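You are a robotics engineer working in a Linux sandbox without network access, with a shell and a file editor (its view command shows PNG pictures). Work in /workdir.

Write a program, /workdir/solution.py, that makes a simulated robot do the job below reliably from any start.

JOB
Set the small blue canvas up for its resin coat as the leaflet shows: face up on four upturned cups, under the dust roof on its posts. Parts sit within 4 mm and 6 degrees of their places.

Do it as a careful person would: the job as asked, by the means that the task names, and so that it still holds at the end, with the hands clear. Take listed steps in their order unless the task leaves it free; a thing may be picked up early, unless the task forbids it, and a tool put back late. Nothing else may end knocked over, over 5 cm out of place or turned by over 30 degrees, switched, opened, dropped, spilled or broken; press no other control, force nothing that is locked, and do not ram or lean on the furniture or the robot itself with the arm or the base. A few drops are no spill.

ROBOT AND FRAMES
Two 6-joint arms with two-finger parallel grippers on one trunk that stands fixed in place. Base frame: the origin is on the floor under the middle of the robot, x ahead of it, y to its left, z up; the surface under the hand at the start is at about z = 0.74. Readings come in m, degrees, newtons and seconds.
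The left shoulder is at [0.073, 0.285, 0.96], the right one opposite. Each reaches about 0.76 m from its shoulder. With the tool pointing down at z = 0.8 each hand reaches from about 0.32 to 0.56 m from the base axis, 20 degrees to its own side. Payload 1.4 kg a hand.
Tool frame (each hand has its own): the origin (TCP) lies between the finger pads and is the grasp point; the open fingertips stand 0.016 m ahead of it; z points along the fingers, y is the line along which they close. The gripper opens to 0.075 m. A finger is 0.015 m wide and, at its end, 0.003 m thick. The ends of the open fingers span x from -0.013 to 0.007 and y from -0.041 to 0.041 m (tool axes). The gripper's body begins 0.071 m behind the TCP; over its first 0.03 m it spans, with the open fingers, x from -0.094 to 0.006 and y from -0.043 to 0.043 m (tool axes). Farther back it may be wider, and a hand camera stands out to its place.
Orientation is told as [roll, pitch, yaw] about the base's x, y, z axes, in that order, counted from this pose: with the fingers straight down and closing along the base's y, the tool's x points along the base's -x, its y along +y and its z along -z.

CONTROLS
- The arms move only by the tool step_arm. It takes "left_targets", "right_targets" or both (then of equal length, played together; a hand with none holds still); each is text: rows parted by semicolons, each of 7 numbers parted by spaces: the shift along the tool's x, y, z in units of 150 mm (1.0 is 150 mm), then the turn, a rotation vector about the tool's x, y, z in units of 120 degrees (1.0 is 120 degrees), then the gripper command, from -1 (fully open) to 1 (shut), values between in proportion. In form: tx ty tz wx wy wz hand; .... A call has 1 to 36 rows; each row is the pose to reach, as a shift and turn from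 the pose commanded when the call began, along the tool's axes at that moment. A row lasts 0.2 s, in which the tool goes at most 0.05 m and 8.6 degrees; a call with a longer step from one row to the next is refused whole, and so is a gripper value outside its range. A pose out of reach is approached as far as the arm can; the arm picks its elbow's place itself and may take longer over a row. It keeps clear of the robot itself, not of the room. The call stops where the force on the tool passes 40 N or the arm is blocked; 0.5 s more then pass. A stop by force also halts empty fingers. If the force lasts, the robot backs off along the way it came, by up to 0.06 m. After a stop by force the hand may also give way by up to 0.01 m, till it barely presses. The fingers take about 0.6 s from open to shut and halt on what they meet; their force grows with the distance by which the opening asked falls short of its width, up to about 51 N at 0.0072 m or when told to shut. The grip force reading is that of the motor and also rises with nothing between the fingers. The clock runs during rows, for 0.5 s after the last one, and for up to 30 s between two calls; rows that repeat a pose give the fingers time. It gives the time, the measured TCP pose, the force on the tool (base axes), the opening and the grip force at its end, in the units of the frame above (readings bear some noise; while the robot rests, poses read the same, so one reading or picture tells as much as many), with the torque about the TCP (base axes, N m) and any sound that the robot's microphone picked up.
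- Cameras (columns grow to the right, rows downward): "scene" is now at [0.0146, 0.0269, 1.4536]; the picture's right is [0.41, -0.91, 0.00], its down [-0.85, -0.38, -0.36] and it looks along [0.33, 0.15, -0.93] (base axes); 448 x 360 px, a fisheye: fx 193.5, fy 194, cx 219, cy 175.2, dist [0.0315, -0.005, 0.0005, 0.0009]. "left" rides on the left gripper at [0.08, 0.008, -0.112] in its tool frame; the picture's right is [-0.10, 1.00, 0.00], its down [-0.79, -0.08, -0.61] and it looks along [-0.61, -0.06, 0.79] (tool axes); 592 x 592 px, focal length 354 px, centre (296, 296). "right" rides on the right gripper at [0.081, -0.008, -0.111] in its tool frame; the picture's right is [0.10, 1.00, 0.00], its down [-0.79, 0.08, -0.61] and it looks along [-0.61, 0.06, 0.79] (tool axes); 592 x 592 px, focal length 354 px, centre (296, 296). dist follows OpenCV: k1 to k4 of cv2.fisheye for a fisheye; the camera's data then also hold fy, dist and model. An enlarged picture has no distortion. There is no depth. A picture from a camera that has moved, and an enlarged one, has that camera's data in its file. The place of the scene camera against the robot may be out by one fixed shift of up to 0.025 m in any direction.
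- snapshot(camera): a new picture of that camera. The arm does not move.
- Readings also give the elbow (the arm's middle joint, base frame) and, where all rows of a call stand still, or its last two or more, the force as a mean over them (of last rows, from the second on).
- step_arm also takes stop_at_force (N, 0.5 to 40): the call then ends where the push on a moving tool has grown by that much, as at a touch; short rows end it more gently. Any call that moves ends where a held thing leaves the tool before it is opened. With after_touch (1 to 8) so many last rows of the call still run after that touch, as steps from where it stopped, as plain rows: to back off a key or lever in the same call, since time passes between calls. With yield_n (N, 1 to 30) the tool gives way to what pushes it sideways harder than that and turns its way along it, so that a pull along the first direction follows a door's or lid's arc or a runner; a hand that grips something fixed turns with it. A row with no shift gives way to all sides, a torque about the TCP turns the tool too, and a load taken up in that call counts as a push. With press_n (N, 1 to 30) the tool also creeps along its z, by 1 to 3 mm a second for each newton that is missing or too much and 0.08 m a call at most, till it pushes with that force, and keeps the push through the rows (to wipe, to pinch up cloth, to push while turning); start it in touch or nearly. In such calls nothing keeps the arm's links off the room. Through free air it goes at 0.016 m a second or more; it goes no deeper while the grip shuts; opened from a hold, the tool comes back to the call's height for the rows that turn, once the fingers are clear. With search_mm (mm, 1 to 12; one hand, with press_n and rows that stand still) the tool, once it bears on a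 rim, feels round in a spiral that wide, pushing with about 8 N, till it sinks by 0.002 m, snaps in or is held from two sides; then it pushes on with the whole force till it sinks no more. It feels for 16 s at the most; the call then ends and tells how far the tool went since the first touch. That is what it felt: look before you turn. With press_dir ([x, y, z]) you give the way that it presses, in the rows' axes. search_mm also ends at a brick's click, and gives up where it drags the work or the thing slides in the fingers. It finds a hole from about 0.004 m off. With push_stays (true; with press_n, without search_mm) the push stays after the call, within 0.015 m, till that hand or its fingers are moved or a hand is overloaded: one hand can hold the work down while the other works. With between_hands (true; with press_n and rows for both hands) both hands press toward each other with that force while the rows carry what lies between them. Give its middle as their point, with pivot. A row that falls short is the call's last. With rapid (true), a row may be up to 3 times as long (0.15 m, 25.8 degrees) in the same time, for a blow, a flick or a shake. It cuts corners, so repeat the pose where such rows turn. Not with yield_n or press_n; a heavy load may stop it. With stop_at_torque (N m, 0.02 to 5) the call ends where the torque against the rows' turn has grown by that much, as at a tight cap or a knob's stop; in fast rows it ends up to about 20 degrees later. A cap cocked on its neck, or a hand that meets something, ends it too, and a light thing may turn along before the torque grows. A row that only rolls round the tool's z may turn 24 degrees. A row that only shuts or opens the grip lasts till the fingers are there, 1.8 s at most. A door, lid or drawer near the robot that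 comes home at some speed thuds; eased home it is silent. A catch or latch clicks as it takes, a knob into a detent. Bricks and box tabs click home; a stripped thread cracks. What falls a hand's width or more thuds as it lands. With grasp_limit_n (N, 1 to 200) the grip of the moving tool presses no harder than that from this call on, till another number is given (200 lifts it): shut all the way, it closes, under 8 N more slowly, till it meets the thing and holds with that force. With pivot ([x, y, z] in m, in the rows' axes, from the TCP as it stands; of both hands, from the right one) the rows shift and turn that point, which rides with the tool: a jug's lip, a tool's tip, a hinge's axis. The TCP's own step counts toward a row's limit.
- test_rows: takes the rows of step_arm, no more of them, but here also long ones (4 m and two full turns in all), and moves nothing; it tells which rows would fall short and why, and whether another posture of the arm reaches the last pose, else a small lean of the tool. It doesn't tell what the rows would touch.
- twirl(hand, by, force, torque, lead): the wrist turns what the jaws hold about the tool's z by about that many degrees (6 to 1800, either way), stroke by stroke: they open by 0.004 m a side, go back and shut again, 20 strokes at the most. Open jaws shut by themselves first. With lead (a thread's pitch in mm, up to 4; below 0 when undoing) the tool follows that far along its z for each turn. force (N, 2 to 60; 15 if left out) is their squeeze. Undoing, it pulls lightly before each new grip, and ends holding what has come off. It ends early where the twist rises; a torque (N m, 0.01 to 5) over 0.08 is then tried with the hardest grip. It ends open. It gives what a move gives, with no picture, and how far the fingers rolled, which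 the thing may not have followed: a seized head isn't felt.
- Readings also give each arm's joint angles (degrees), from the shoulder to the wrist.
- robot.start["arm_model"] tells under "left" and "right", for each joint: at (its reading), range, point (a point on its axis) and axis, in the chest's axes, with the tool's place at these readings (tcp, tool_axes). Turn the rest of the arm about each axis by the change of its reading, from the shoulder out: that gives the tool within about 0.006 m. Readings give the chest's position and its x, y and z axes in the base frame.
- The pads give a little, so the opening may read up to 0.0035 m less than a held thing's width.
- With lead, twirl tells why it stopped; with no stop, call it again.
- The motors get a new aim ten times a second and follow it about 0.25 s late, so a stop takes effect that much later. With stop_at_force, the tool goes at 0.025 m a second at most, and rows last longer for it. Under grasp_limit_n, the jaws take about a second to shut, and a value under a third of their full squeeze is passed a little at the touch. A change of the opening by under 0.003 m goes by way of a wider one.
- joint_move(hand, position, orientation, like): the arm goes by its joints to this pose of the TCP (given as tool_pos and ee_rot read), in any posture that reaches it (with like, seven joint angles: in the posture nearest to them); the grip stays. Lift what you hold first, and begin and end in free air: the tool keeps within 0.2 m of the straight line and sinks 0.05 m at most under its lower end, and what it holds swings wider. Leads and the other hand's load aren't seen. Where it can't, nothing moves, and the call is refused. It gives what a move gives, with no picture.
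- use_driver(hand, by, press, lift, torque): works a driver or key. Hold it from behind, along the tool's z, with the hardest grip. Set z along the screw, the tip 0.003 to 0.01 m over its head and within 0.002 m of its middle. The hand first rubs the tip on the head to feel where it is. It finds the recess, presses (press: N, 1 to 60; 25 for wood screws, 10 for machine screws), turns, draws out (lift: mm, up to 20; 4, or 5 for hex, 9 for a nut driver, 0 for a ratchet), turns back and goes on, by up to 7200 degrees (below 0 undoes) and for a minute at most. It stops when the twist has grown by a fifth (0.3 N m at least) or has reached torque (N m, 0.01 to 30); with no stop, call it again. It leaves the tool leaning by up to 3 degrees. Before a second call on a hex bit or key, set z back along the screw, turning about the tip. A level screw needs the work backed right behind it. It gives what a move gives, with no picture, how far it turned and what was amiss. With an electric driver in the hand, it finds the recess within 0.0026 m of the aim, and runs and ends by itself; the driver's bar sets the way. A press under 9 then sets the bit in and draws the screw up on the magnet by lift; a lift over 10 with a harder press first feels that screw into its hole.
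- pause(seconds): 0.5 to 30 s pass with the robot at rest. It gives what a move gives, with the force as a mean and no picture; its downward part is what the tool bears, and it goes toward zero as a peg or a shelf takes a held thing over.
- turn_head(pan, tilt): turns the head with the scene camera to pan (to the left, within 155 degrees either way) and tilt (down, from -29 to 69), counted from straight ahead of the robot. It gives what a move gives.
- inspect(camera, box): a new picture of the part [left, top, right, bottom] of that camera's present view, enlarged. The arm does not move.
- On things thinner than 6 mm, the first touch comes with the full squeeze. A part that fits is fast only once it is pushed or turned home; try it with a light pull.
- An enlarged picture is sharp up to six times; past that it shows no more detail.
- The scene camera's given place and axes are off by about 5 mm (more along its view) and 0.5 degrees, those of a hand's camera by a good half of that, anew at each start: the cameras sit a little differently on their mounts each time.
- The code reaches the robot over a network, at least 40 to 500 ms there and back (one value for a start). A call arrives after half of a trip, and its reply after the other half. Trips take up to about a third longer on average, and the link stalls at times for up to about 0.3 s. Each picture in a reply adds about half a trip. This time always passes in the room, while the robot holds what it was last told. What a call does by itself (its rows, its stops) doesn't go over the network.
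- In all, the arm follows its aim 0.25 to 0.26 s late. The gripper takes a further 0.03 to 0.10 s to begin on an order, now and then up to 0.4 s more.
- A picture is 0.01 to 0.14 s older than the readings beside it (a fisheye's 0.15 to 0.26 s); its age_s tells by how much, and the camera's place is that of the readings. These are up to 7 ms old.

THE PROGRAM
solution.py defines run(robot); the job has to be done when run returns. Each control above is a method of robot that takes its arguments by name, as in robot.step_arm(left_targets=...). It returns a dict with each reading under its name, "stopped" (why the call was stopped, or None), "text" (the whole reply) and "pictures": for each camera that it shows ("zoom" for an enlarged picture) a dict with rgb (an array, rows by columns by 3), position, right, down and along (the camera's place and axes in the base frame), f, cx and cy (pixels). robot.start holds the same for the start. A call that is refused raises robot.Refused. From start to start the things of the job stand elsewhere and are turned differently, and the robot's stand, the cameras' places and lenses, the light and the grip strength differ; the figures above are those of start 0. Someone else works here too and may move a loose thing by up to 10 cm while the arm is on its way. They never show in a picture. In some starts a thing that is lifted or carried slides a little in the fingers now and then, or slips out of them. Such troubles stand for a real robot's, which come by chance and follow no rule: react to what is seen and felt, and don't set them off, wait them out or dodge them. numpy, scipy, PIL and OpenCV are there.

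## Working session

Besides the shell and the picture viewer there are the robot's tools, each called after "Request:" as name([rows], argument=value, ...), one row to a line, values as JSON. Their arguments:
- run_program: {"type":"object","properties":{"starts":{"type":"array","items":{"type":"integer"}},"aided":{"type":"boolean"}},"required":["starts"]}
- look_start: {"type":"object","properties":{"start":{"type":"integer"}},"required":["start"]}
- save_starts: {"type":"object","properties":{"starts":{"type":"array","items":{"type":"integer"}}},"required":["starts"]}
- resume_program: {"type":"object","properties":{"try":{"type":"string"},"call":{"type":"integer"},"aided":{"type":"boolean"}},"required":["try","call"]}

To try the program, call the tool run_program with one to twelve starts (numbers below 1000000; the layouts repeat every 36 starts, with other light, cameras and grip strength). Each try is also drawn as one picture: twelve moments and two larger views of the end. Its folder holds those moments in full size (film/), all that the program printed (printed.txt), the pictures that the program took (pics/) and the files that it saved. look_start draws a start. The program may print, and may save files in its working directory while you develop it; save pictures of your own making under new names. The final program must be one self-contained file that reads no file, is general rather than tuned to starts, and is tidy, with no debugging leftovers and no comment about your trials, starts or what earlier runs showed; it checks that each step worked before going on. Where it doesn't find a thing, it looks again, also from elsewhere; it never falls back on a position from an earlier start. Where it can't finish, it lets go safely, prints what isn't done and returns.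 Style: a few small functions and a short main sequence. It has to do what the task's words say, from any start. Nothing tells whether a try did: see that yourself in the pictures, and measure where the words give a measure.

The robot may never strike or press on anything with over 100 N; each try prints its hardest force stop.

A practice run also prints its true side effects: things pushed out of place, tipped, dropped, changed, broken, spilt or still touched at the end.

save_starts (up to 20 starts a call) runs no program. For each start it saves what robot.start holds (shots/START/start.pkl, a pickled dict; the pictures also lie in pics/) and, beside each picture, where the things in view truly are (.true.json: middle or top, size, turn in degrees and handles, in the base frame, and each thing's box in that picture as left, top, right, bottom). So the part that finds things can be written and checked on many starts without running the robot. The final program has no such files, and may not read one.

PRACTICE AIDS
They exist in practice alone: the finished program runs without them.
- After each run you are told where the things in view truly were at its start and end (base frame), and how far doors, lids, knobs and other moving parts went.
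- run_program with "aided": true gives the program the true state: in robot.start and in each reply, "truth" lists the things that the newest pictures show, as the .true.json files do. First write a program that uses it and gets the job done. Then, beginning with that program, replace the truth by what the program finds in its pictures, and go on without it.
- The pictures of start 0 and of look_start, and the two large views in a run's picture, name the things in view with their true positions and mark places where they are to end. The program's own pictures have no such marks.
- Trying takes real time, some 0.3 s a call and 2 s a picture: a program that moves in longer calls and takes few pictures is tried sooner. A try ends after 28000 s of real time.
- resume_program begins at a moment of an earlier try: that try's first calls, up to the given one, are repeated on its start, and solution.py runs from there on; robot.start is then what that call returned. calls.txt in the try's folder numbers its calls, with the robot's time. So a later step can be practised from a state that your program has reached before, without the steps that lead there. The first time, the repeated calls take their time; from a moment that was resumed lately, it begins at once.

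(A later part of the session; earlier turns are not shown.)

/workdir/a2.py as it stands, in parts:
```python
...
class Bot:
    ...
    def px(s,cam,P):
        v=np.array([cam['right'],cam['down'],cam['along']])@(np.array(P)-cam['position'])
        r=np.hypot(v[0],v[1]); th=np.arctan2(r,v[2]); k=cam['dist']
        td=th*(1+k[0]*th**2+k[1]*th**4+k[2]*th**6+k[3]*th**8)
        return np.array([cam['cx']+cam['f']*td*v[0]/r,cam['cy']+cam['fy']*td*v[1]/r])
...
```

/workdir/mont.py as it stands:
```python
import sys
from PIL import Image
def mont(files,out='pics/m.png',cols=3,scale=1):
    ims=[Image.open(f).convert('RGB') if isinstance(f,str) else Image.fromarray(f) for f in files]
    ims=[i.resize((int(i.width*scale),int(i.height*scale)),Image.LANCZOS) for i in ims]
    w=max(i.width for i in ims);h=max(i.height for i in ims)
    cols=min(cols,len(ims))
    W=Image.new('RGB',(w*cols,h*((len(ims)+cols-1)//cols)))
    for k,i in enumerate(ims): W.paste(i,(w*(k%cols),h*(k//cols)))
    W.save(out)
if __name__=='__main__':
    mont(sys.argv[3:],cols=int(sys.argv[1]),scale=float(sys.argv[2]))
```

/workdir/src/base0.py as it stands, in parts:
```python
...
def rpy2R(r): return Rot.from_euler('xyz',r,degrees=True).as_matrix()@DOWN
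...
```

```bash
cd /workdir; ls runs; R=$(ls -d runs/* | tail -1); python3 mont.py 4 1 $(ls $R/pics/*zoom.png | tail -n +5 | head -13 | sed 3d)
```

```text
002_start1
004_start0
005_start0
006_start0
007_start0
008_start0
008_start2
```

View /workdir/pics/m.png

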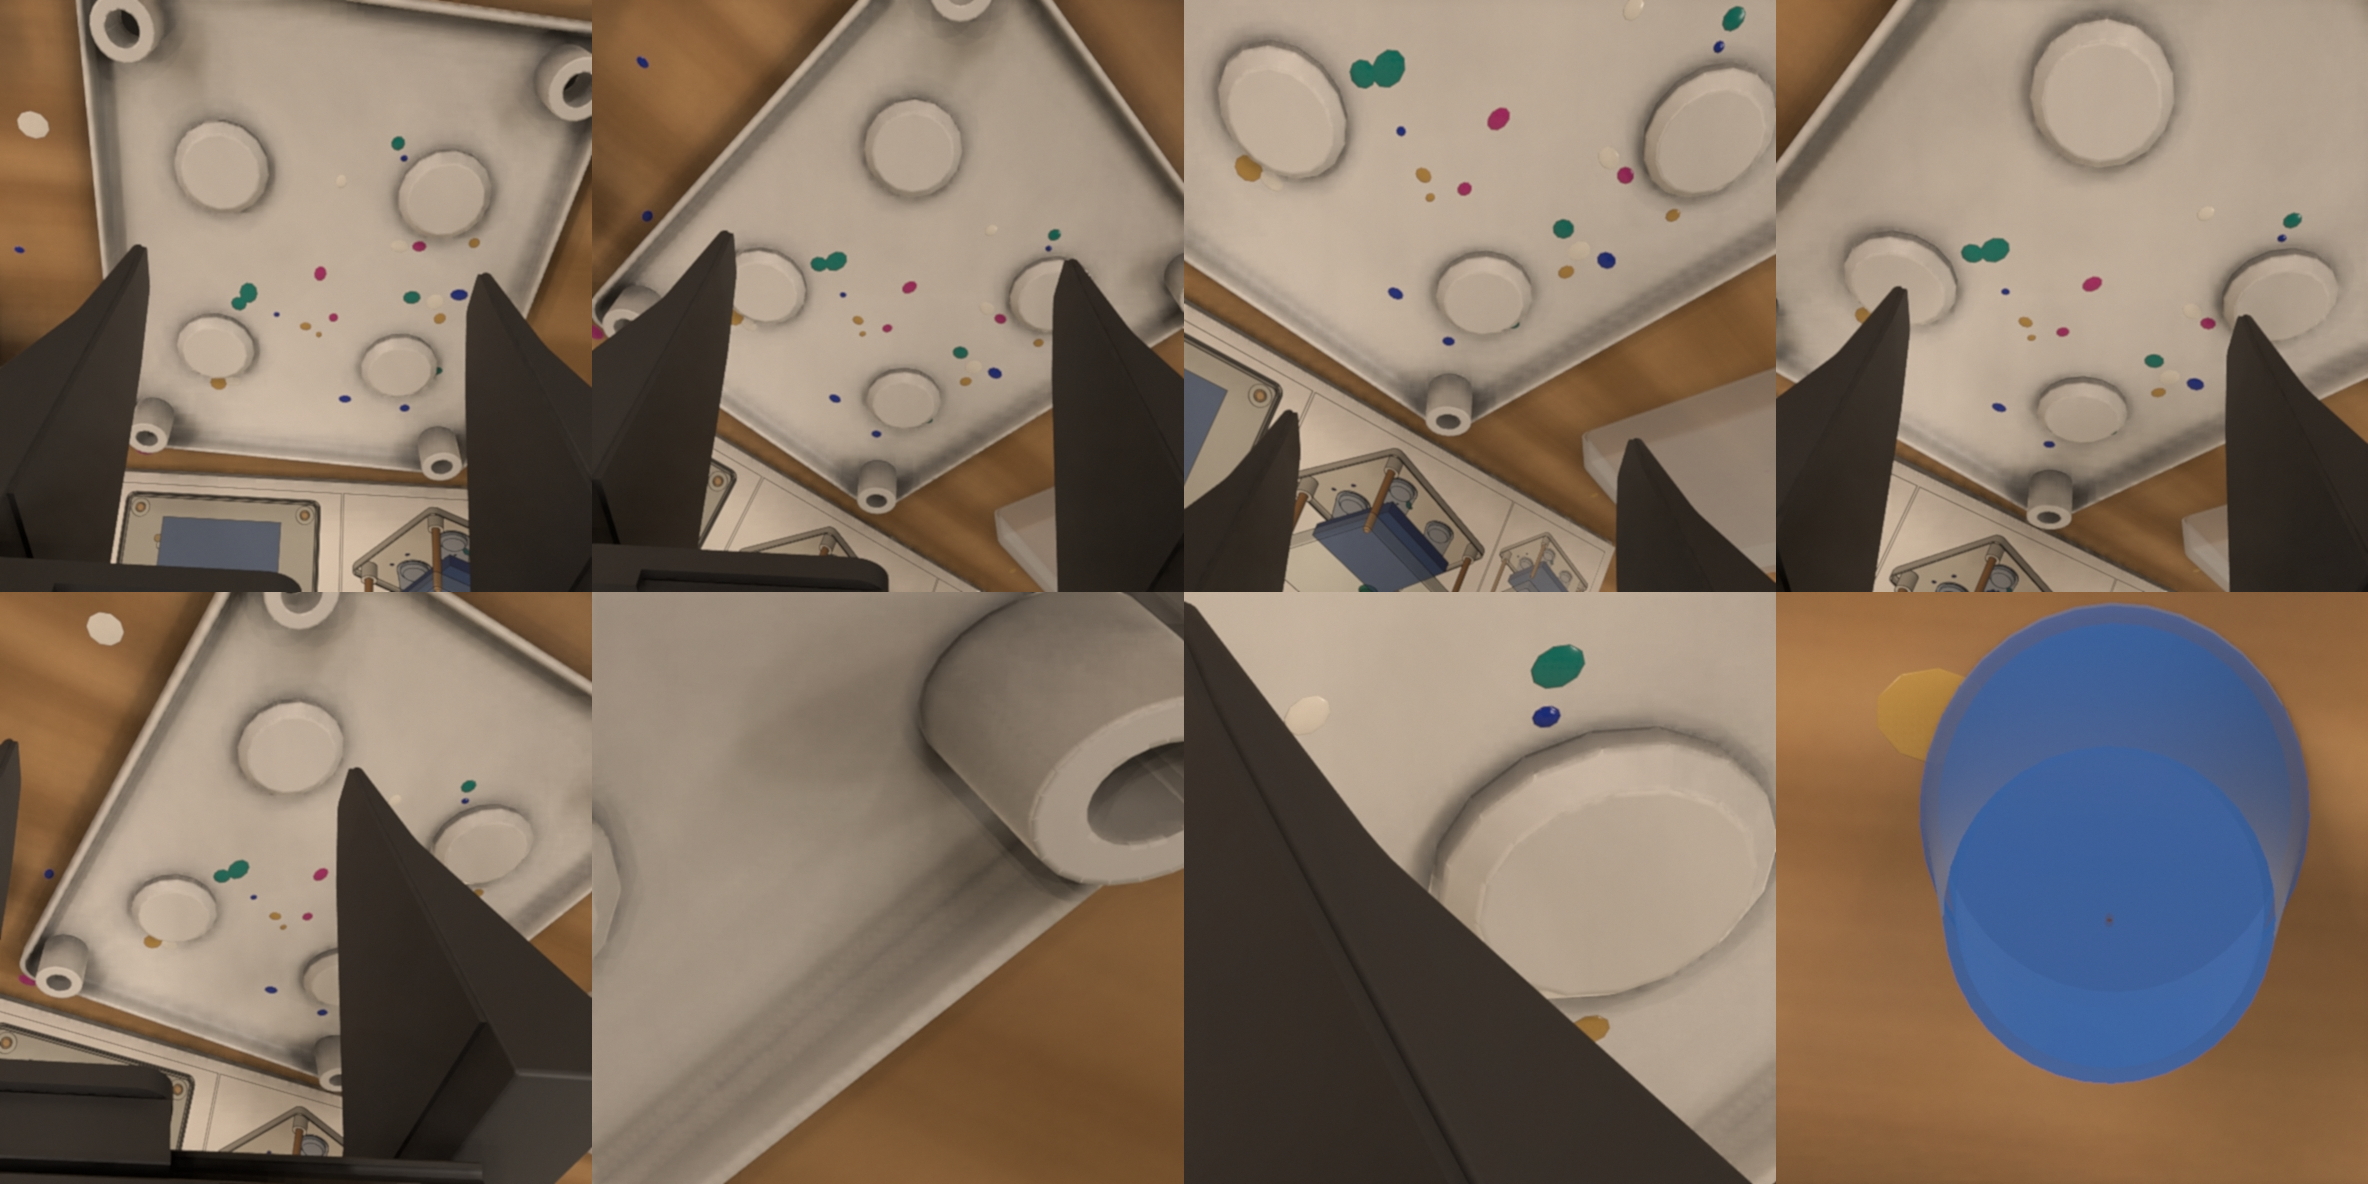

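```bash
cd /workdir; R=runs/008_start0; python3 mont.py 3 1 $(ls $R/pics/*.png | tail -n 3)
```

```text
(no output)
```

View /workdir/pics/m.png

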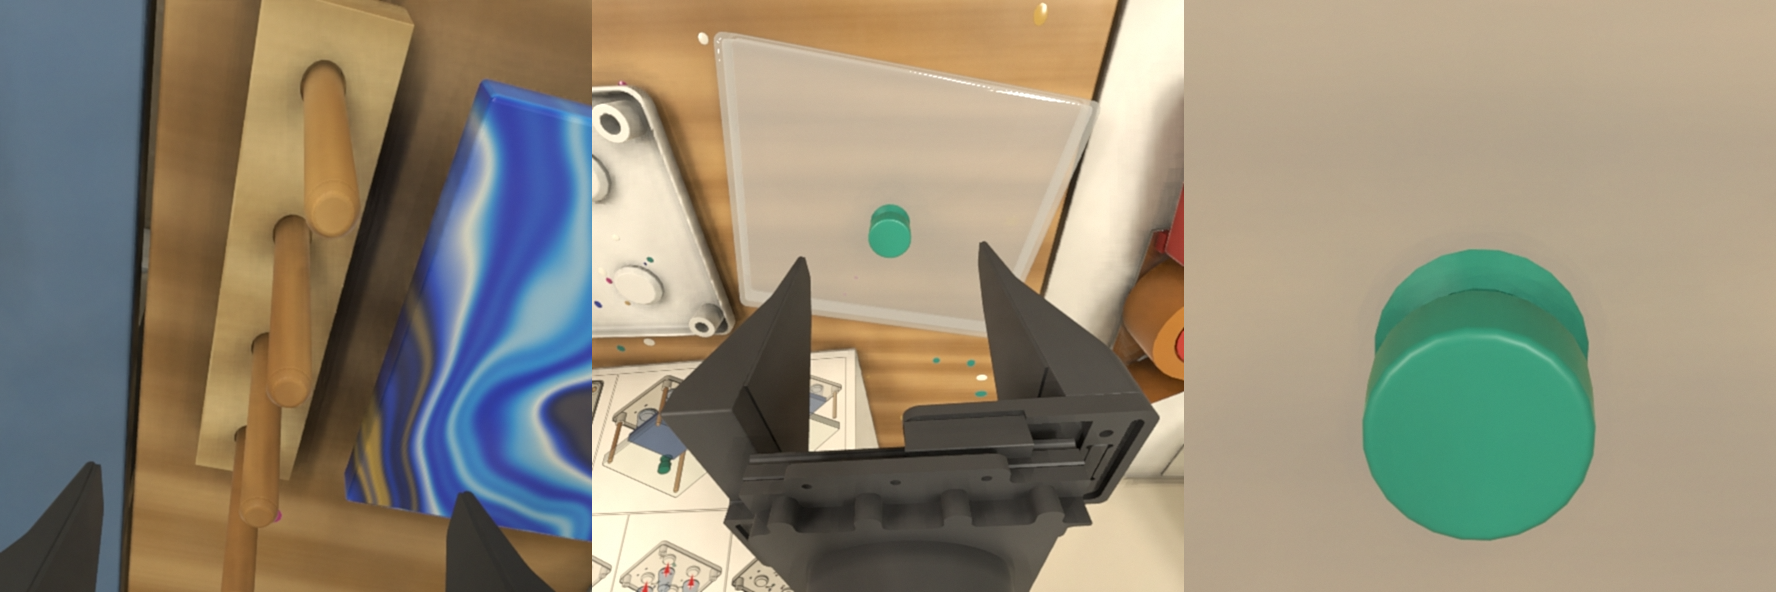

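```bash
cd /workdir; cat src/base0.py - > a3.py <<'E'
import cv2
np.set_printoptions(precision=4,suppress=True,linewidth=200)
for h in ['left','right']:
  O=[]
  for s in range(24):
    d=pickle.load(open(f'shots/{s}/start.pkl','rb')); c=d['pictures'][h]
    R=rpy2R(d[h+'_ee_rot']); p=np.array(d[h+'_tool_pos'])
    C=R.T@np.array([c['right'],c['down'],c['along']]).T; e=R.T@(c['position']-p)
    g=cv2.GaussianBlur(c['rgb'],(0,0),.7).max(2); ref=np.median(g[500:,200:400])
    m=(g<ref*1.6).astype(np.uint8); m=cv2.morphologyEx(m,cv2.MORPH_OPEN,np.ones((3,3)))
    n,l=cv2.connectedComponents(m); m=l==l[560,296]
    out=[]
    for x0,x1 in [(185,230),(370,415)]:
        yy,xx=np.nonzero(m[220:300,x0:x1]); k=yy<=yy.min()+1
        out+=[xx[k].mean()+x0,yy.min()+220]
    O.append(np.r_[out,c['f'],e*1000,C[:,2]])
  O=np.array(O); print(O[:10].round(2)); print(np.median(O,0))
E
python3 a3.py
```

```text
[[ 209.    258.    391.5   243.    354.5    80.11    7.35 -111.83   -0.61   -0.06    0.79]
 [ 202.17  250.    395.5   234.    354.5    79.58    8.29 -112.26   -0.61   -0.06    0.79]
 [ 198.5   262.    388.5   246.    354.5    79.58    7.89 -112.05   -0.61   -0.06    0.79]
 [ 212.    261.    393.    247.    354.5    79.98    8.18 -111.88   -0.61   -0.06    0.79]
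 [ 208.    263.    390.18  249.    354.5    79.65    8.06 -112.27   -0.61   -0.06    0.79]
 [ 201.5   257.    388.5   240.    354.5    80.42    7.83 -112.03   -0.61   -0.06    0.79]
 [ 205.82  251.    398.69  234.    354.5    79.46    8.15 -111.95   -0.61   -0.06    0.79]
 [ 204.82  258.    395.    243.    354.5    79.54    7.63 -112.06   -0.61   -0.06    0.79]
 [ 192.82  262.    384.67  245.    354.5    79.75    7.44 -111.86   -0.61   -0.06    0.79]
 [ 204.31  262.    400.2   246.    354.5    80.56    8.17 -112.09   -0.61   -0.06    0.79]]
[ 201.5     258.5     391.8864  243.      354.5      79.7678    7.8719 -111.9468   -0.609    -0.0597    0.7909]
[[ 201.31  235.    390.73  250.    354.5    81.25   -7.39 -110.36   -0.61    0.06    0.79]
 [ 198.31  241.    387.5   257.    354.5    80.25   -8.31 -110.91   -0.61    0.06    0.79]
 [ 196.82  237.    396.    253.    354.5    80.08   -8.14 -111.34   -0.61    0.06    0.79]
 [ 203.31  245.    388.    262.    354.5    79.55   -8.27 -111.38   -0.61    0.06    0.79]
 [ 190.    220.    388.76  220.    354.5    80.05   -8.15 -111.11   -0.61    0.06    0.79]
 [ 202.82  244.    385.5   259.    354.5    79.75   -7.69 -111.26   -0.61    0.06    0.79]
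 [ 195.33  240.    410.78  220.    354.5    80.     -8.04 -111.13   -0.61    0.06    0.79]
 [ 203.17  253.    388.83  269.    354.5    80.27   -7.85 -111.41   -0.61    0.06    0.79]
 [ 200.33  244.    389.5   261.    354.5    80.47   -7.98 -111.09   -0.61    0.06    0.79]
 [ 197.33  233.    391.    250.    354.5    80.76   -8.13 -110.42   -0.61    0.06    0.79]]
[ 199.6591  244.      390.1548  253.5     354.5      80.0567   -7.9711 -111.1207   -0.6091    0.0595    0.7908]
```

```bash
cd /workdir; R=runs/006_start0/pics; python3 mont.py 3 1 $R/013_right.png $R/015_right.png $R/016_zoom.png; cat $R/016_zoom.json
```

```text
{"position": [0.4036, -0.261, 1.0294], "right": [-0.9373, 0.112, 0.33], "down": [0.2358, -0.4935, 0.8372], "along": [0.2566, 0.8625, 0.4362], "f": 1399.3, "cx": 299.9, "cy": 497.3, "age_s": 0.039}
```

View /workdir/pics/m.png

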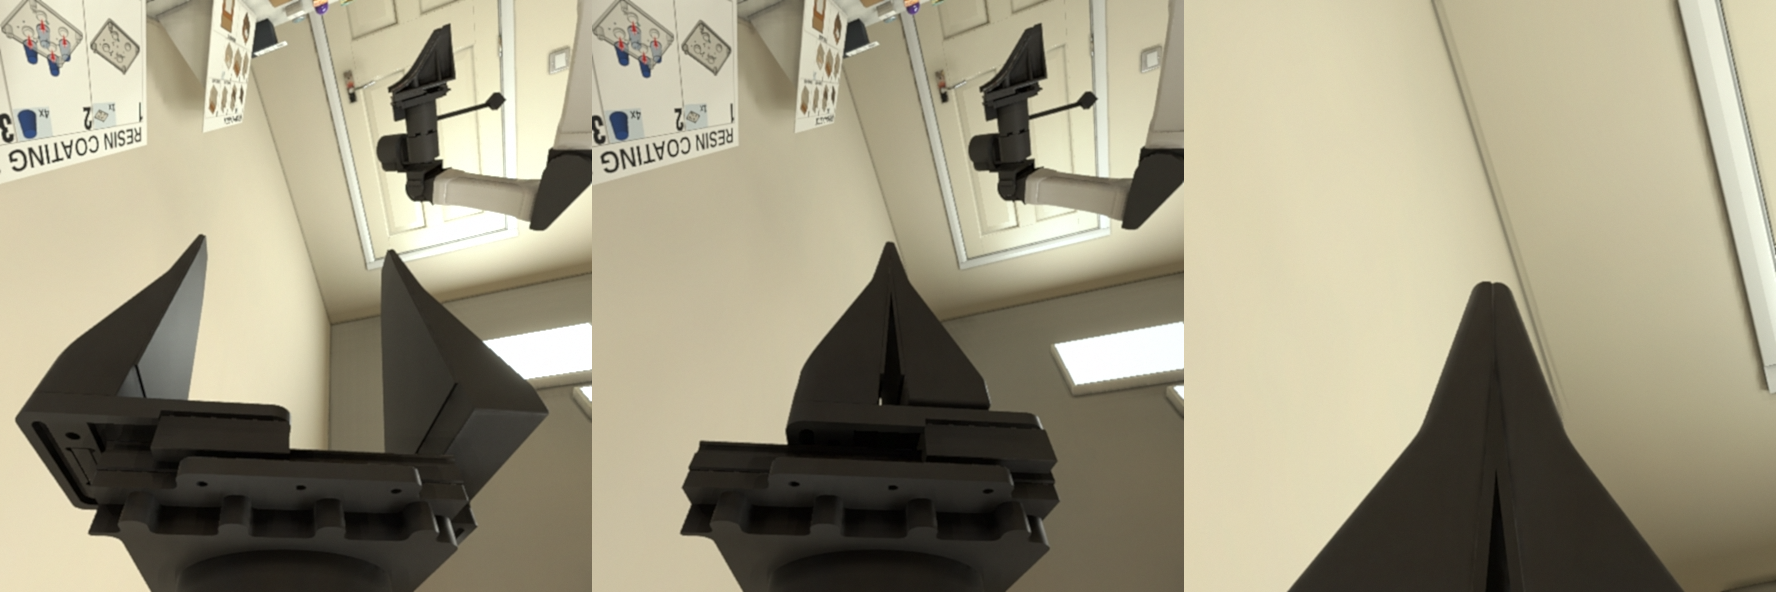

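```bash
cd /workdir; cat > src/10_geom.py <<'E'
import itertools

import cv2
import numpy as np
from numpy.linalg import inv, norm
from scipy import ndimage
from scipy.spatial.transform import Rotation

# ---------------------------------------------------------------- poses (4 x 4; m, degrees)


def pose(place=(0, 0, 0), axes=np.eye(3)):
    out = np.eye(4)
    out[:3, :3], out[:3, 3] = axes, place
    return out


def shift(x=0, y=0, z=0):
    return pose((x, y, z))


def turn(axis, degrees):
    i, j = {"x": (1, 2), "y": (2, 0), "z": (0, 1)}[axis]
    out, c, s = np.eye(4), np.cos(np.radians(degrees)), np.sin(np.radians(degrees))
    out[i, i], out[i, j], out[j, i], out[j, j] = c, -s, s, c
    return out


def from_vector(v):
    """The pose of a shift and a rotation vector, six numbers in all."""
    return pose(v[:3], Rotation.from_rotvec(v[3:], degrees=True).as_matrix())


def to_vector(at):
    return np.r_[at[:3, 3], Rotation.from_matrix(at[:3, :3]).as_rotvec(degrees=True)]


def apply(at, points):
    return np.asarray(points) @ at[:3, :3].T + at[:3, 3]


def yaw(at):
    return np.degrees(np.arctan2(at[1, 0] - at[0, 1], at[0, 0] + at[1, 1]))


def lean(at):
    return np.degrees(np.arccos(np.clip(at[2, 2], -1, 1)))


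def wrap(degrees, period=360):
    return (degrees + period / 2) % period - period / 2


def apart(a, b):
    return norm(a[:2, 3] - b[:2, 3])

E
cat > src/20_vision.py <<'E'

# ---------------------------------------------------------------- fitting outlines to pictures
# An edge point is a row of: place, tangent, outward direction, and the change of
# (brightness, warmth, greenness) on crossing it outward; no change given means any change.


class View:
    """A pinhole picture, its camera's pose and the pixels that the robot does not cover."""

    def __init__(self, picture, at):
        self.rgb, self.at, self.f = picture["rgb"], at, picture["f"]
        self.centre = np.array([picture["cx"], picture["cy"]]) - .5
        r, g, b = cv2.split(np.log(cv2.GaussianBlur(self.rgb.astype(np.float32), (0, 0), .9) + 12))
        self.tone = cv2.merge([(r + g + b) / 3, r - b, g - r])
        self.free = np.zeros(r.shape, np.uint8)
        self.free[3:-3, 3:-3] = 1

    def pixels(self, points):
        local = apply(inv(self.at), points)
        return self.centre + self.f * local[..., :2] / np.maximum(local[..., 2:], .005)

    def cover(self, points):
        hull = cv2.convexHull(self.pixels(points).astype(np.int32))
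        cv2.fillConvexPoly(self.free, hull, 0)


def sample(image, pixels):
    return cv2.remap(image, np.float32(pixels), None, cv2.INTER_LINEAR, borderMode=cv2.BORDER_REPLICATE)


def crossings(view, edges, at, reach):
    """Edge strength along each visible point's normal, and the point's motion with the pose."""
    points, axes = apply(at, edges[:, :3]), at[:3, :3]
    seen = sample(view.free, view.pixels(points)[None])[0] > 0
    if seen.sum() < 8:
        return np.zeros((0, 2 * reach + 1)), np.zeros((0, 6))
    edges, points = edges[seen], points[seen]
    pixels = view.pixels(points)
    rates = np.stack([view.pixels(points + 1e-5 * axis) - pixels for axis in axes.T], 1) / 1e-5
    normal = np.einsum("na,nap->np", edges[:, 3:6], rates)[:, ::-1] * [1, -1]
    pull = np.einsum("nap,np->na", rates, normal)
    scale = (np.sign(np.sum(pull * edges[:, 6:9], 1)) / (norm(normal, axis=1) + 1e-9))[:, None]
    normal, pull = normal * scale, pull * scale
    line = sample(view.tone, pixels[:, None] + normal[:, None] * np.arange(-reach - 2, reach + 3)[:, None])
    change, expected = line[:, 4:] - line[:, :-4], edges[:, 9:]
    size = np.sum(expected ** 2, 1)[:, None]
    strength = np.where(size > 0, np.einsum("nkc,nc->nk", change, expected) / (size + 1e-9),
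                        norm(change, axis=2) / .15)
    return strength, np.c_[pull, np.radians(np.cross(edges[:, :3], pull))]


def search(view, edges, at, spread):
    """The move within spread (a 6 x n root of a covariance) that lays most points on edges."""
    _, rates = crossings(view, edges, at, 1)
    mean, cov = np.zeros(spread.shape[1]), np.eye(spread.shape[1]) * 1.5
    if not len(rates):
        return mean
    rates = rates @ spread
    reach = int(np.clip(3.5 * np.median(norm(rates, axis=1)), 8, 160))
    strength = np.clip(crossings(view, edges, at, reach)[0], 0, 1)
    draws = np.random.default_rng(0).standard_normal((3000, len(mean)))
    for _ in range(9):
        moves = mean + draws @ np.linalg.cholesky(cov).T
        offsets = moves @ rates.T
        width = max(1., .3 * np.median(offsets.std(0)))
        soft = ndimage.gaussian_filter1d(ndimage.maximum_filter1d(strength, int(2 * width) | 1), width / 2)
        soft[:, [0, -1]] = 0
        index = np.clip(np.rint(offsets).astype(int) + reach, 0, 2 * reach)
        score = soft[np.arange(len(rates)), index].mean(1) - .004 * np.sum(moves ** 2, 1)
        best = moves[np.argsort(-score)[:60]]
        mean, cov = best.mean(0), np.atleast_2d(np.cov(best.T)) + .1 * cov
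    return best[0]


def nearest_edges(strength, reach):
    """Per point: the offset of the likeliest edge in pixels, and its strength up to 1."""
    left, mid, right = strength[:, :-2], strength[:, 1:-1], strength[:, 2:]
    offset = np.arange(1 - reach, reach) + (right - left) / np.maximum(2 * (2 * mid - left - right), 1e-6)
    peak = np.where((mid >= left) & (mid >= right) & (mid > .25), np.minimum(mid, 1), 0)
    best = np.arange(len(mid)), np.argmax(peak * np.exp(-(offset / reach) ** 2 * 2), 1)
    return np.where(peak[best] > 0, offset[best], reach), peak[best]


class Fit:
    """A shape fitted to views: its pose, that pose's covariance, the share of its edges found."""

    def __init__(self, views, shape, guess, spread, coarse=True):
        spread = np.diag(spread) if np.ndim(spread) == 1 else spread
        move = np.zeros(spread.shape[1])
        if coarse:
            move = search(views[0], shape((inv(guess) @ views[0].at)[:3, 3]), guess, spread)
        for reach in (9, 6, 4, 3, 3):
            at = guess @ from_vector(spread @ move)
            found = [crossings(view, shape((inv(at) @ view.at)[:3, 3]), at, reach) for view in views]
            offset, weight = nearest_edges(np.vstack([f[0] for f in found]), reach)
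            rates = np.vstack([f[1] for f in found]) @ spread
            wanted = offset + rates @ move
            for _ in range(4):
                trust = weight / (1 + ((wanted - rates @ move) / (reach / 3)) ** 2) ** 2
                information = rates.T * trust @ rates + np.eye(len(move))
                move = np.linalg.solve(information, rates.T @ (trust * wanted))
        self.at = guess @ from_vector(spread @ move)
        self.cov = spread @ inv(information) @ spread.T
        self.count = np.sum((weight > 0) & (abs(wanted - rates @ move) < 1.5))
        self.share = self.count / max(len(weight), 20)
        self.surprise = norm(move)

E
cat > src/30_shapes.py <<'E'

# ---------------------------------------------------------------- the parts' shapes
# A part's frame lies in the middle of its foot, z upward.

WARMER, COLDER, BRIGHTER, DARKER, REDDER, ANY = np.array(
    [[0, .25, 0], [0, -.2, 0], [.2, 0, 0], [-.1, 0, 0], [0, 0, -.3], [0, 0, 0]])


def ring(radius, z, change, half=(0, 0), centre=(0, 0), gap=.004):
    """Edge points of a level circle or, with half sides, of a rounded rectangle."""
    count = int(np.clip(1.6 * radius / gap, 0 if any(half) else 6, 12))
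    rows = []
    for k, (sx, sy) in enumerate([(1, 1), (-1, 1), (-1, -1), (1, -1)]):
        corner, following = np.multiply(half, (sx, sy)), np.multiply(half, (-sy, sx))
        steps = int(norm(following - corner) / gap)
        rows += [[*corner, k + (i + .5) / count] for i in range(count)]
        rows += [[*(corner + (following - corner) * (i + .5) / steps), k + 1] for i in range(steps)]
    x, y, quarter = np.array(rows).T
    c, s, o = np.cos(quarter * np.pi / 2), np.sin(quarter * np.pi / 2), np.zeros(len(x))
    return np.c_[centre[0] + x + radius * c, centre[1] + y + radius * s, o + z,
                 -s, c, o, c, s, o, np.tile(change, (len(x), 1))]


def outline(eye, low, high, change, sides=0, ends=(True, True), **where):
    """Silhouette, seen from eye, of the solid between two rings, each given as (radius, z)."""
    foot = ring(*low, change, **where)
    rise = foot[:, 6:9] * (high[0] - low[0]) + [0, 0, high[1] - low[1]]
    top = foot + np.pad(rise, ((0, 0), (0, 9)))
    facing = np.sum(np.cross(foot[:, 3:6], rise) * (eye - foot[:, :3]), 1) > 0
    parts = [foot[(facing == (eye[2] > low[1])) & ends[0]], top[(facing != (eye[2] > high[1])) & ends[1]]]
    if sides:
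        middle = np.r_[where.get("centre", (0, 0)), low[1]]
        slope, away = (high[0] - low[0]) / (high[1] - low[1]), eye - middle
        cosine = (low[0] + slope * away[2]) / (norm(away[:2]) + 1e-9)
        for sign in (1, -1) if abs(cosine) < 1 else ():
            angle = np.arctan2(away[1], away[0]) + sign * np.arccos(cosine)
            out = np.array([np.cos(angle), np.sin(angle), 0])
            up = out * slope + [0, 0, 1]
            parts.append([np.r_[middle + out * low[0] + up * (high[1] - low[1]) * (i + .5) / sides,
                                up, out, change] for i in range(sides)])
    return np.vstack(parts)

E
cat > src/dbg.py <<'E'
def campose(c): 
    u,_,vt=np.linalg.svd(np.array([c['right'],c['down'],c['along']]).T)
    return pose(c['position'],u@vt)
def draw(view,shape,at,img=None,col=(255,0,0)):
    img=view.rgb.copy() if img is None else img
    e=shape((inv(at)@view.at)[:3,3]); px=view.pixels(apply(at,e[:,:3]))
    ok=sample(view.free,px[None])[0]>0
    for p in px[ok]: cv2.circle(img,(int(p[0]*16),int(p[1]*16)),14,col,-1,cv2.LINE_AA,4)
    return img
E
cat > lib.py <<'E'
import glob,pickle,sys,json,time
for f in sorted(glob.glob('/workdir/src/[1-9]*.py'))+['/workdir/src/dbg.py']: exec(compile(open(f).read(),f,'exec'))
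from mont import mont
np.set_printoptions(precision=2,suppress=True,linewidth=200)
MM=np.array([1000,1000,1000,1,1,1])
E
cat > a4.py <<'E'
from lib import *
C4=np.array([(1,1),(-1,1),(-1,-1),(1,-1)])
D=dict(hx=.125,hy=.105,rc=.012,hz=.014,sx=.105,sy=.085,sz=.026,hr=.0068,sr=.0118,bx=.047,by=.047,br=.0205,bz=.003)
def mk(d):
    def tray(eye):
        o=[outline(eye,(d['rc'],0),(d['rc'],d['hz']),WARMER,half=(d['hx']-d['rc'],d['hy']-d['rc']))]
        for c in C4:
            o+=[ring(d['hr'],d['sz'],BRIGHTER,centre=c*[d['sx'],d['sy']]),ring(d['sr'],d['sz'],DARKER,centre=c*[d['sx'],d['sy']]),ring(d['br'],d['bz'],DARKER,centre=c*[d['bx'],d['by']])]
        return np.vstack(o)
    return tray
ims=[];data=[]
for run in ['008_start0','008_start2']:
    log=pickle.load(open(f'runs/{run}/log.pkl','rb'))
    t=[t for t in log[3][2]['truth'] if t['name']=='drip tray'][0]
    T=shift(*t['centre'][:2],.74)@turn('z',t['yaw'])
    for i,(n,k,r) in enumerate(log):
        if 'right_tool_pos' in r: now=r
        if n=='inspect' and (i==4 or (k['camera']=='right' and k['box'][2]-k['box'][0]>330)):
            c=r['pictures']['zoom']; v=View(c,campose(c))
            if i>4:
                m=cv2.morphologyEx((v.rgb.max(2)<85).astype(np.uint8),cv2.MORPH_OPEN,np.ones((15,15))); v.free[cv2.dilate(m,np.ones((9,9)))>0]=0
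            t0=time.time();f=Fit([v],mk(D),T,[.012,.012,.012,2,2,2])
            tool=pose(now['right_tool_pos'],Rotation.from_euler('xyz',now['right_ee_rot'],degrees=True).as_matrix())@turn('y',180)
            if i==4: tool=v.at
            tr=T@inv(f.at)@tool
            print(i,round(f.share,2),f.count,(tr[:3,3]-tool[:3,3])*1000,to_vector(tr@inv(tool))[3:],now['right_joint angles'],np.sqrt(np.diag(f.cov))*MM,round(time.time()-t0,2))
            ims.append(draw(v,mk(D),f.at)); data.append((v,f.at))
mont(ims[:6],cols=3)
pickle.dump([(v.__dict__,a) for v,a in data],open('tray_data.pkl','wb'))
E
python3 a4.py
```

```text
4 0.68 368 [-1.85 -3.09 -9.33] [ 0.02 -1.38 -0.09] [-65.8, 13.3, 0.0, 85.4, 81.1, 90.7, -65.6] [0.07 0.21 0.39 0.11 0.13 0.06] 0.43
10 0.59 193 [  9.68 -14.34  -0.04] [-2.65  2.93  5.82] [44.0, 38.5, 0.0, 70.1, 71.7, 89.2, 43.8] [0.09 0.06 0.16 0.09 0.13 0.05] 0.22
12 0.66 219 [11.37 -7.36  0.85] [-2.47  3.88  5.99] [40.6, 37.0, 0.0, 74.6, 69.7, 89.7, 0.6] [0.06 0.06 0.21 0.14 0.07 0.03] 0.21
14 0.6 246 [ 8.74 -2.98 -0.45] [-2.37  4.04  6.03] [38.1, 39.5, 0.0, 68.0, 71.9, 89.9, -51.9] [0.06 0.06 0.12 0.12 0.05 0.04] 0.27
16 0.55 125 [ 13.39 -10.57  -8.43] [-4.6   2.49  5.98] [41.0, 31.8, 0.0, 83.3, 41.2, 90.3, 0.7] [0.19 0.26 0.37 0.15 0.15 0.12] 0.15
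18 0.36 85 [  2.29  -6.79 -13.8 ] [-3.1  -1.87  4.7 ] [40.8, 35.2, 0.0, 89.9, 43.3, 89.8, 0.8] [0.19 0.12 0.3  0.22 0.12 0.09] 0.17
20 0.61 177 [ 9.2  -8.31  2.34] [-2.14  3.65  6.05] [35.7, 29.4, 0.0, 95.1, 55.5, 89.9, 15.1] [0.08 0.07 0.19 0.1  0.08 0.04] 0.16
22 0.55 105 [ 17.67 -14.92  -3.29] [-4.49  2.02  5.83] [56.3, 54.1, 0.0, 50.3, 65.1, 89.7, -3.1] [0.31 0.17 0.54 0.28 0.17 0.16] 0.15Traceback (most recent call last):
  File "/workdir/a4.py", line 13, in <module>
    log=pickle.load(open(f'runs/{run}/log.pkl','rb'))
                    ~~~~^^^^^^^^^^^^^^^^^^^^^^^^^^^^
FileNotFoundError: [Errno 2] No such file or directory: 'runs/008_start2/log.pkl'
```

View /workdir/pics/m.png

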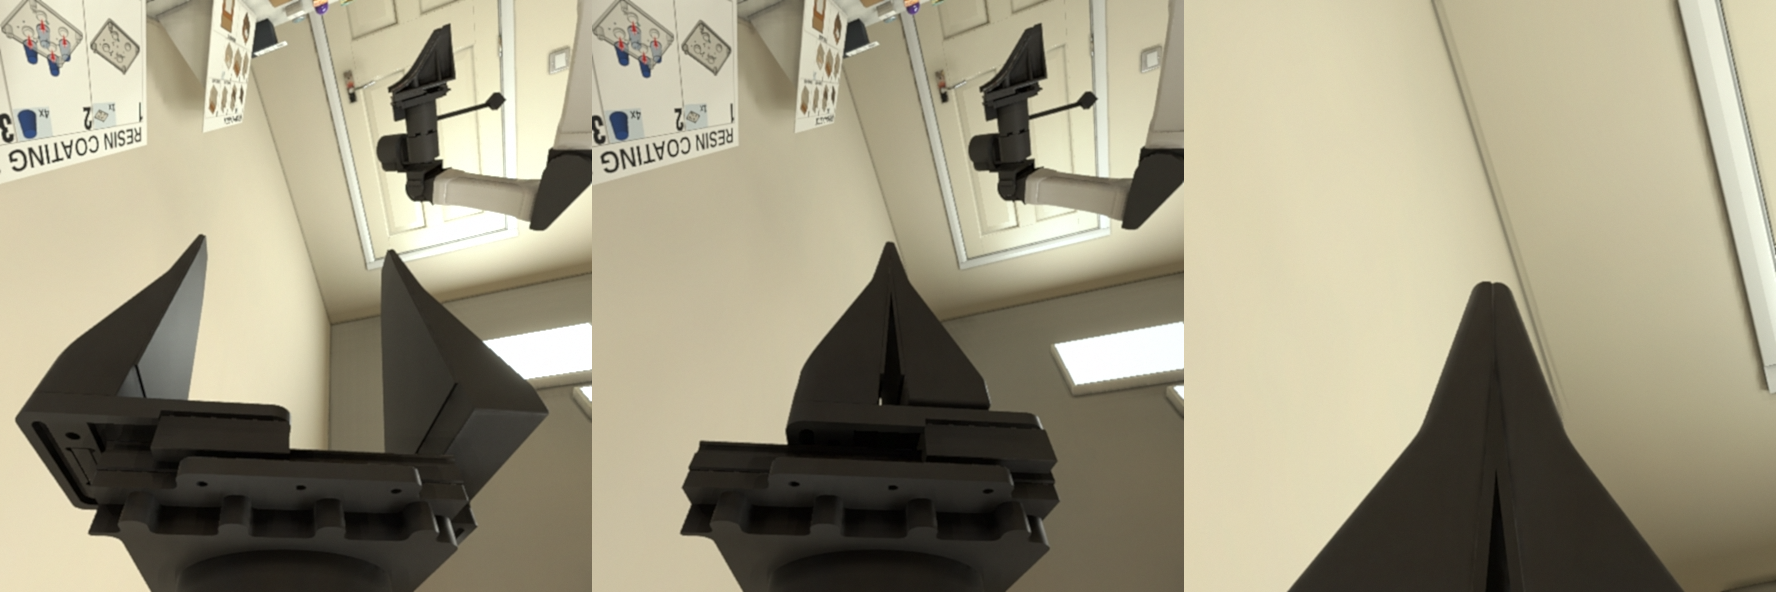

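```bash
cd /workdir; cat >> src/dbg.py <<'E'
def fitdims(data,mk,D,keys,spread=(.012,.012,.012,3,3,3),reaches=(14,12,10,8,6,5,4,4,3,3,3)):
    data=[list(d) for d in data]; D=dict(D); S=np.diag(spread); n=len(keys)
    for reach in reaches:
        A=[];b=[];W=[]
        for j,(v,at) in enumerate(data):
            eye=(inv(at)@v.at)[:3,3]; e=mk(D)(eye)
            seen=sample(v.free,v.pixels(apply(at,e[:,:3]))[None])[0]>0
            st,rates=crossings(v,e,at,reach); off,w=nearest_edges(st,reach)
            J=np.zeros((len(off),n+6*len(data))); J[:,n+6*j:n+6*j+6]=rates@S
            for i,k in enumerate(keys):
                for eps in (1e-9,-1e-9):
                    e2=mk({**D,k:D[k]+eps})(eye)
                    if len(e2)==len(e): break
                J[:,i]=np.sum((e2-e)[seen,:3]/eps*rates[:,:3],1)*.002
            A.append(J);b.append(off);W.append(w)
        A=np.vstack(A);b=np.concatenate(b);W=np.concatenate(W);x=np.zeros(A.shape[1])
        for _ in range(5):
            t=W/(1+((b-A@x)/(reach/3))**2)**2
            H=A.T*t@A+np.eye(len(x)); x=np.linalg.solve(H,A.T@(t*b))
        for i,k in enumerate(keys): D[k]+=x[i]*.002
        for j,d in enumerate(data): d[1]=d[1]@from_vector(S@x[n+6*j:n+6*j+6])
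    sd=np.sqrt(np.diag(inv(H)))
    print({k:(round(float(D[k])*1000,2),round(float(sd[i])*2,2)) for i,k in enumerate(keys)},np.mean(abs(b-A@x)<1.5))
    return D,data
E
sed -i "s/\['008_start0','008_start2'\]/['008_start0']/; /^mont/d; /^pickle.dump/d" a4.py; cat >> a4.py <<'E'
for it in range(3):
    D,data=fitdims(data,mk,D,[k for k in D if k not in('hx','sz')])
    data=[(v,Fit([v],mk(D),a,[.005,.005,.005,2,2,2]).at) for v,a in data]
for v,a in data:
    tool=v.at@shift(0,-.0012,.137); tr=T@inv(a)@tool
    print((tr[:3,3]-tool[:3,3])*1000,to_vector(tr@inv(tool))[3:])
mont([draw(v,mk(D),a) for v,a in data[:7:2]],cols=2,scale=1.2)
E
python3 a4.py | tail -11
```

```text
{'hy': (104.88, 0.05), 'rc': (11.94, 0.44), 'hz': (14.19, 0.09), 'sx': (105.06, 0.05), 'sy': (85.12, 0.06), 'hr': (6.04, 0.04), 'sr': (11.62, 0.04), 'bx': (50.05, 0.04), 'by': (50.05, 0.04), 'br': (20.2, 0.02), 'bz': (7.61, 0.1)} 0.8743538767395627
{'hy': (104.88, 0.05), 'rc': (11.95, 0.44), 'hz': (14.19, 0.09), 'sx': (105.06, 0.05), 'sy': (85.12, 0.06), 'hr': (6.04, 0.04), 'sr': (11.62, 0.04), 'bx': (50.05, 0.04), 'by': (50.05, 0.04), 'br': (20.2, 0.02), 'bz': (7.62, 0.1)} 0.8743538767395627
{'hy': (104.88, 0.05), 'rc': (11.95, 0.44), 'hz': (14.19, 0.09), 'sx': (105.06, 0.05), 'sy': (85.12, 0.06), 'hr': (6.04, 0.04), 'sr': (11.62, 0.04), 'bx': (50.05, 0.04), 'by': (50.05, 0.04), 'br': (20.2, 0.02), 'bz': (7.62, 0.1)} 0.8743538767395627
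[11.24 -3.46 -2.64] [ 0.05 -0.47 -0.09]
[ 10.54 -14.01   0.56] [-2.65  3.18  5.83]
[10.85 -7.83 -0.13] [-2.26  3.68  6.  ]
[ 8.51 -2.77 -0.37] [-2.39  3.97  6.05]
[ 10.48 -12.41  -5.38] [-4.84  2.37  5.75]
[  9.92 -10.53  -1.19] [-3.68  2.63  6.09]
[ 9.39 -8.46  2.14] [-2.07  3.66  6.05]
[ 16.47 -13.57  -3.84] [-4.86  1.72  5.6 ]
```

View /workdir/pics/m.png

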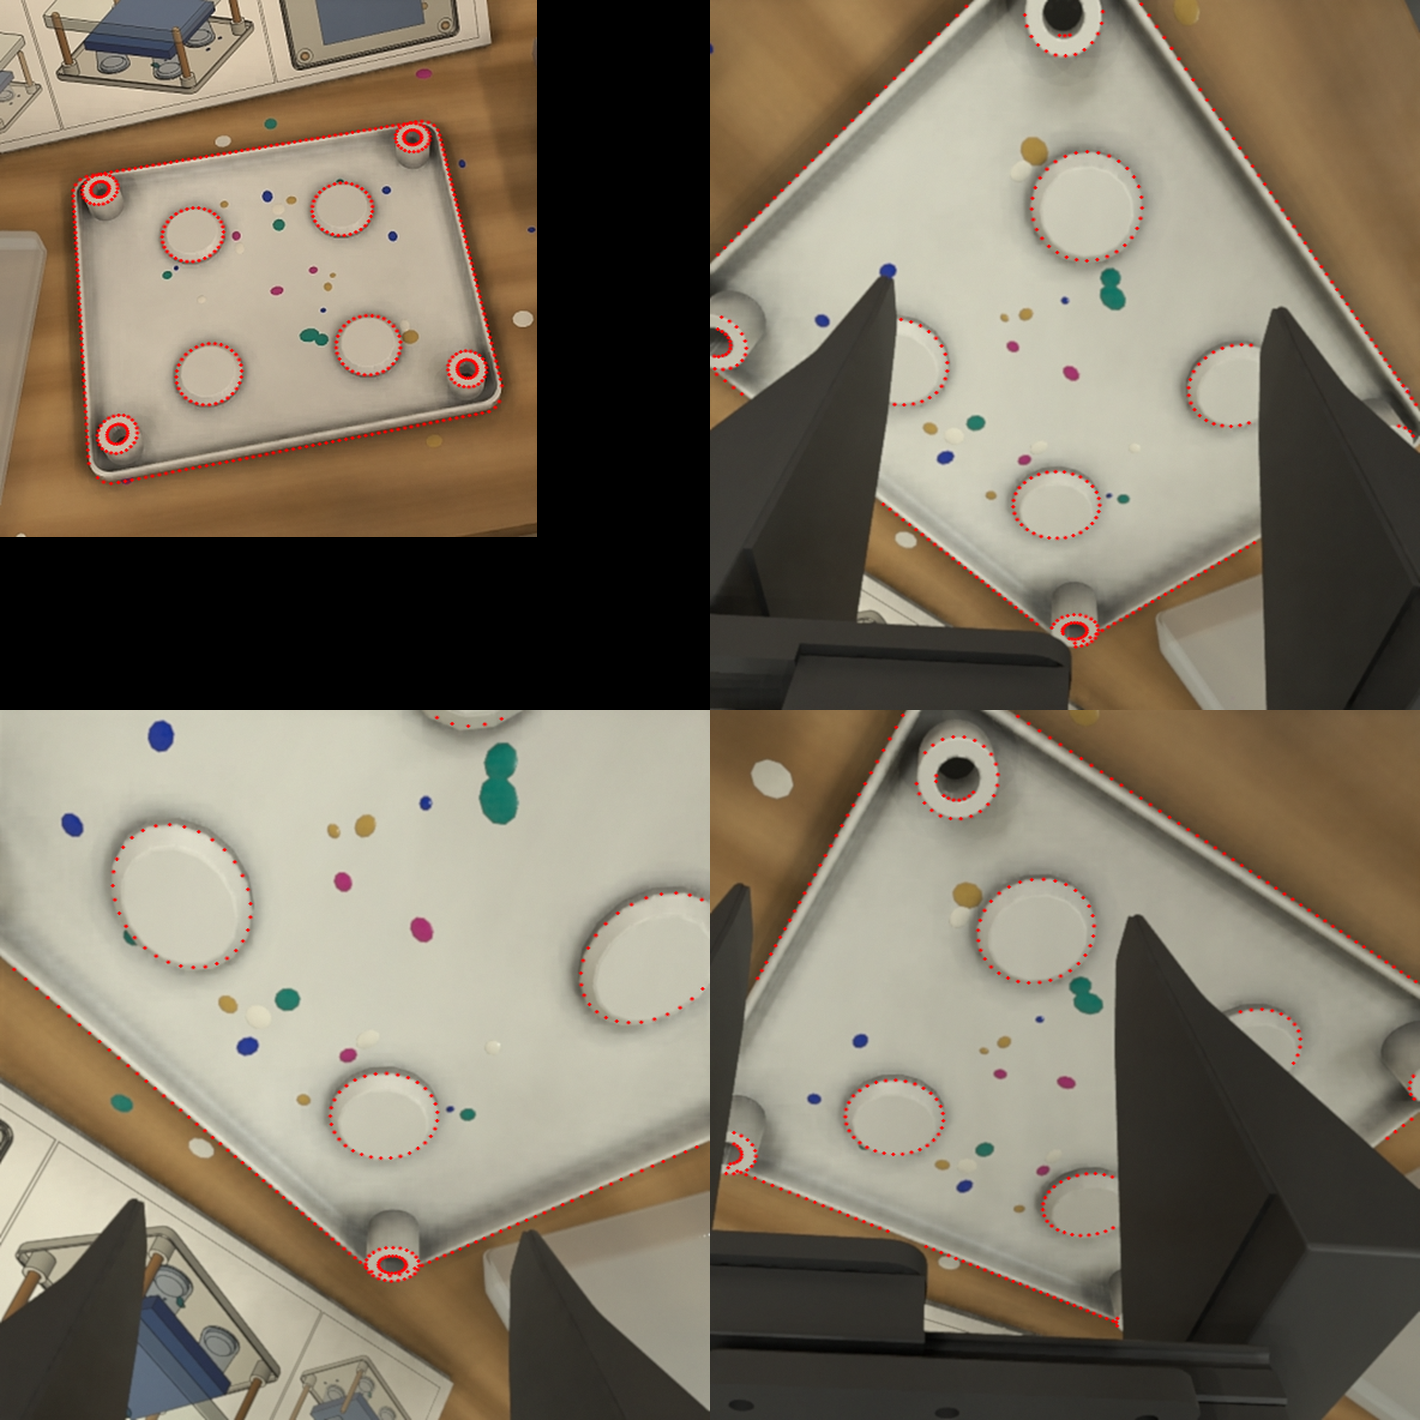

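```bash
cd /workdir; cat > a5.py <<'E'
from lib import *
from scipy.optimize import least_squares
def tool(r,h): return pose(r[h+'_tool_pos'],Rotation.from_euler('xyz',r[h+'_ee_rot'],degrees=True).as_matrix())@turn('y',180)
d=pickle.load(open('shots/0/start.pkl','rb')); M=inv(tool(d,'right'))@campose(d['pictures']['right']); print(M*1000)
v=View(d['pictures']['right'],M)
obs=[[(202,235),(391,250),(295.3,241.5),(298.5,242)],[(164,275),(424,297),(280.1,279.5),(318.3,284)],[(62,352),None,(213,360),(393,377)],[(16,416),(549,411),(200,399),None]]
def res(x):
    o=[]
    for k,ob in enumerate(obs):
        X,Y,Z=x[1+3*k:4+3*k]
        for (s,w),px in zip([(-1,.0749),(1,.0749),(-1,0),(1,0)],ob):
            if px: o+=list(v.pixels(np.array([X,x[0]+s*(Y+w/2),Z]))-px)
    return o
r=least_squares(res,np.zeros(13)); print(r.x*1000,np.abs(r.fun).max())
for h in ['left','right']:
  for n,k,rr in pickle.load(open('runs/008_start0/log.pkl','rb')):
    if 'left_tool_pos' in rr: now=rr
    if k.get('camera')==h: 
        m=inv(tool(now,h))@campose(list(rr['pictures'].values())[0]); print(h,m[:3,3]*1000,m[:3,2]*1000,m[:3,0]*1000,'left_tool_pos' in rr)
# inner edge rays hit the plane y=+-(w/2+e)
for px in [(207,255),(204,290),(198,340),(190,398),(382,270),(381,300),(383,370),(386,450)]:
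    ray=M[:3,:3]@np.r_[(px-v.centre)/v.f,1]; s=np.sign(px[0]-296); t=(r.x[0]+s*.0378-M[1,3])/ray[1]; print(px,(M[:3,3]+t*ray)*1000)
E
python3 a5.py
```

```text
[[  97.63 -786.99 -609.19   81.25]
 [ 995.22   77.17   59.8    -7.39]
 [  -0.05 -612.12  790.77 -110.36]
 [   0.      0.      0.   1000.  ]]
[  0.52  11.13   0.75  15.91  11.55   6.58 -13.42   9.58  23.4  -48.3   11.43  23.01 -62.81] 20.185288425720103
left [  79.55    7.22 -111.7 ] [-608.26  -59.66  791.49] [-97.94 995.19  -0.25] False
left [  79.75    7.22 -111.8 ] [-607.89  -59.76  791.77] [-98.06 995.18  -0.17] False
right [  81.19   -7.85 -110.67] [-608.72   59.61  791.14] [ 97.82 995.2    0.28] False
right [  80.87   -7.7  -110.44] [-609.61   60.54  790.39] [ 98.49 995.14  -0.25] False
right [  81.74   -7.87 -110.37] [-609.24   59.23  790.77] [ 96.68 995.32  -0.07] False
right [  81.64   -7.73 -110.21] [-609.48   59.81  790.55] [ 97.52 995.23  -0.11] False
right [  81.38   -7.44 -110.47] [-610.06   58.35  790.2 ] [ 97.17 995.27   1.52] False
right [  81.64   -7.65 -110.21] [-607.95   60.01  791.71] [ 97.42 995.24  -0.64] False
right [  80.8    -7.8  -110.41] [-609.02   60.66  790.83] [ 98.33 995.15  -0.61] False
right [  80.7    -7.75 -110.49] [-609.5    60.05  790.51] [ 98.19 995.17   0.11] False
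right [  80.7    -7.75 -110.49] [-609.62   59.78  790.43] [ 98.11 995.18   0.41] False
right [  81.46   -7.58 -109.64] [-608.91   59.45  791.01] [ 97.53 995.23   0.28] False
right [  81.39   -7.54 -110.12] [-609.77   60.84  790.24] [ 98.02 995.18  -0.98] False
(207, 255) [ -1.06 -37.28  19.96]
(204, 290) [-12.57 -37.28  10.32]
(198, 340) [-26.32 -37.28  -5.84]
(190, 398) [-39.67 -37.28 -24.63]
(382, 270) [-0.09 38.32 18.06]
(381, 300) [-9.24 38.32  8.6 ]
(383, 370) [-25.38  38.32 -16.28]
(386, 450) [-40.7   38.32 -41.44]
```

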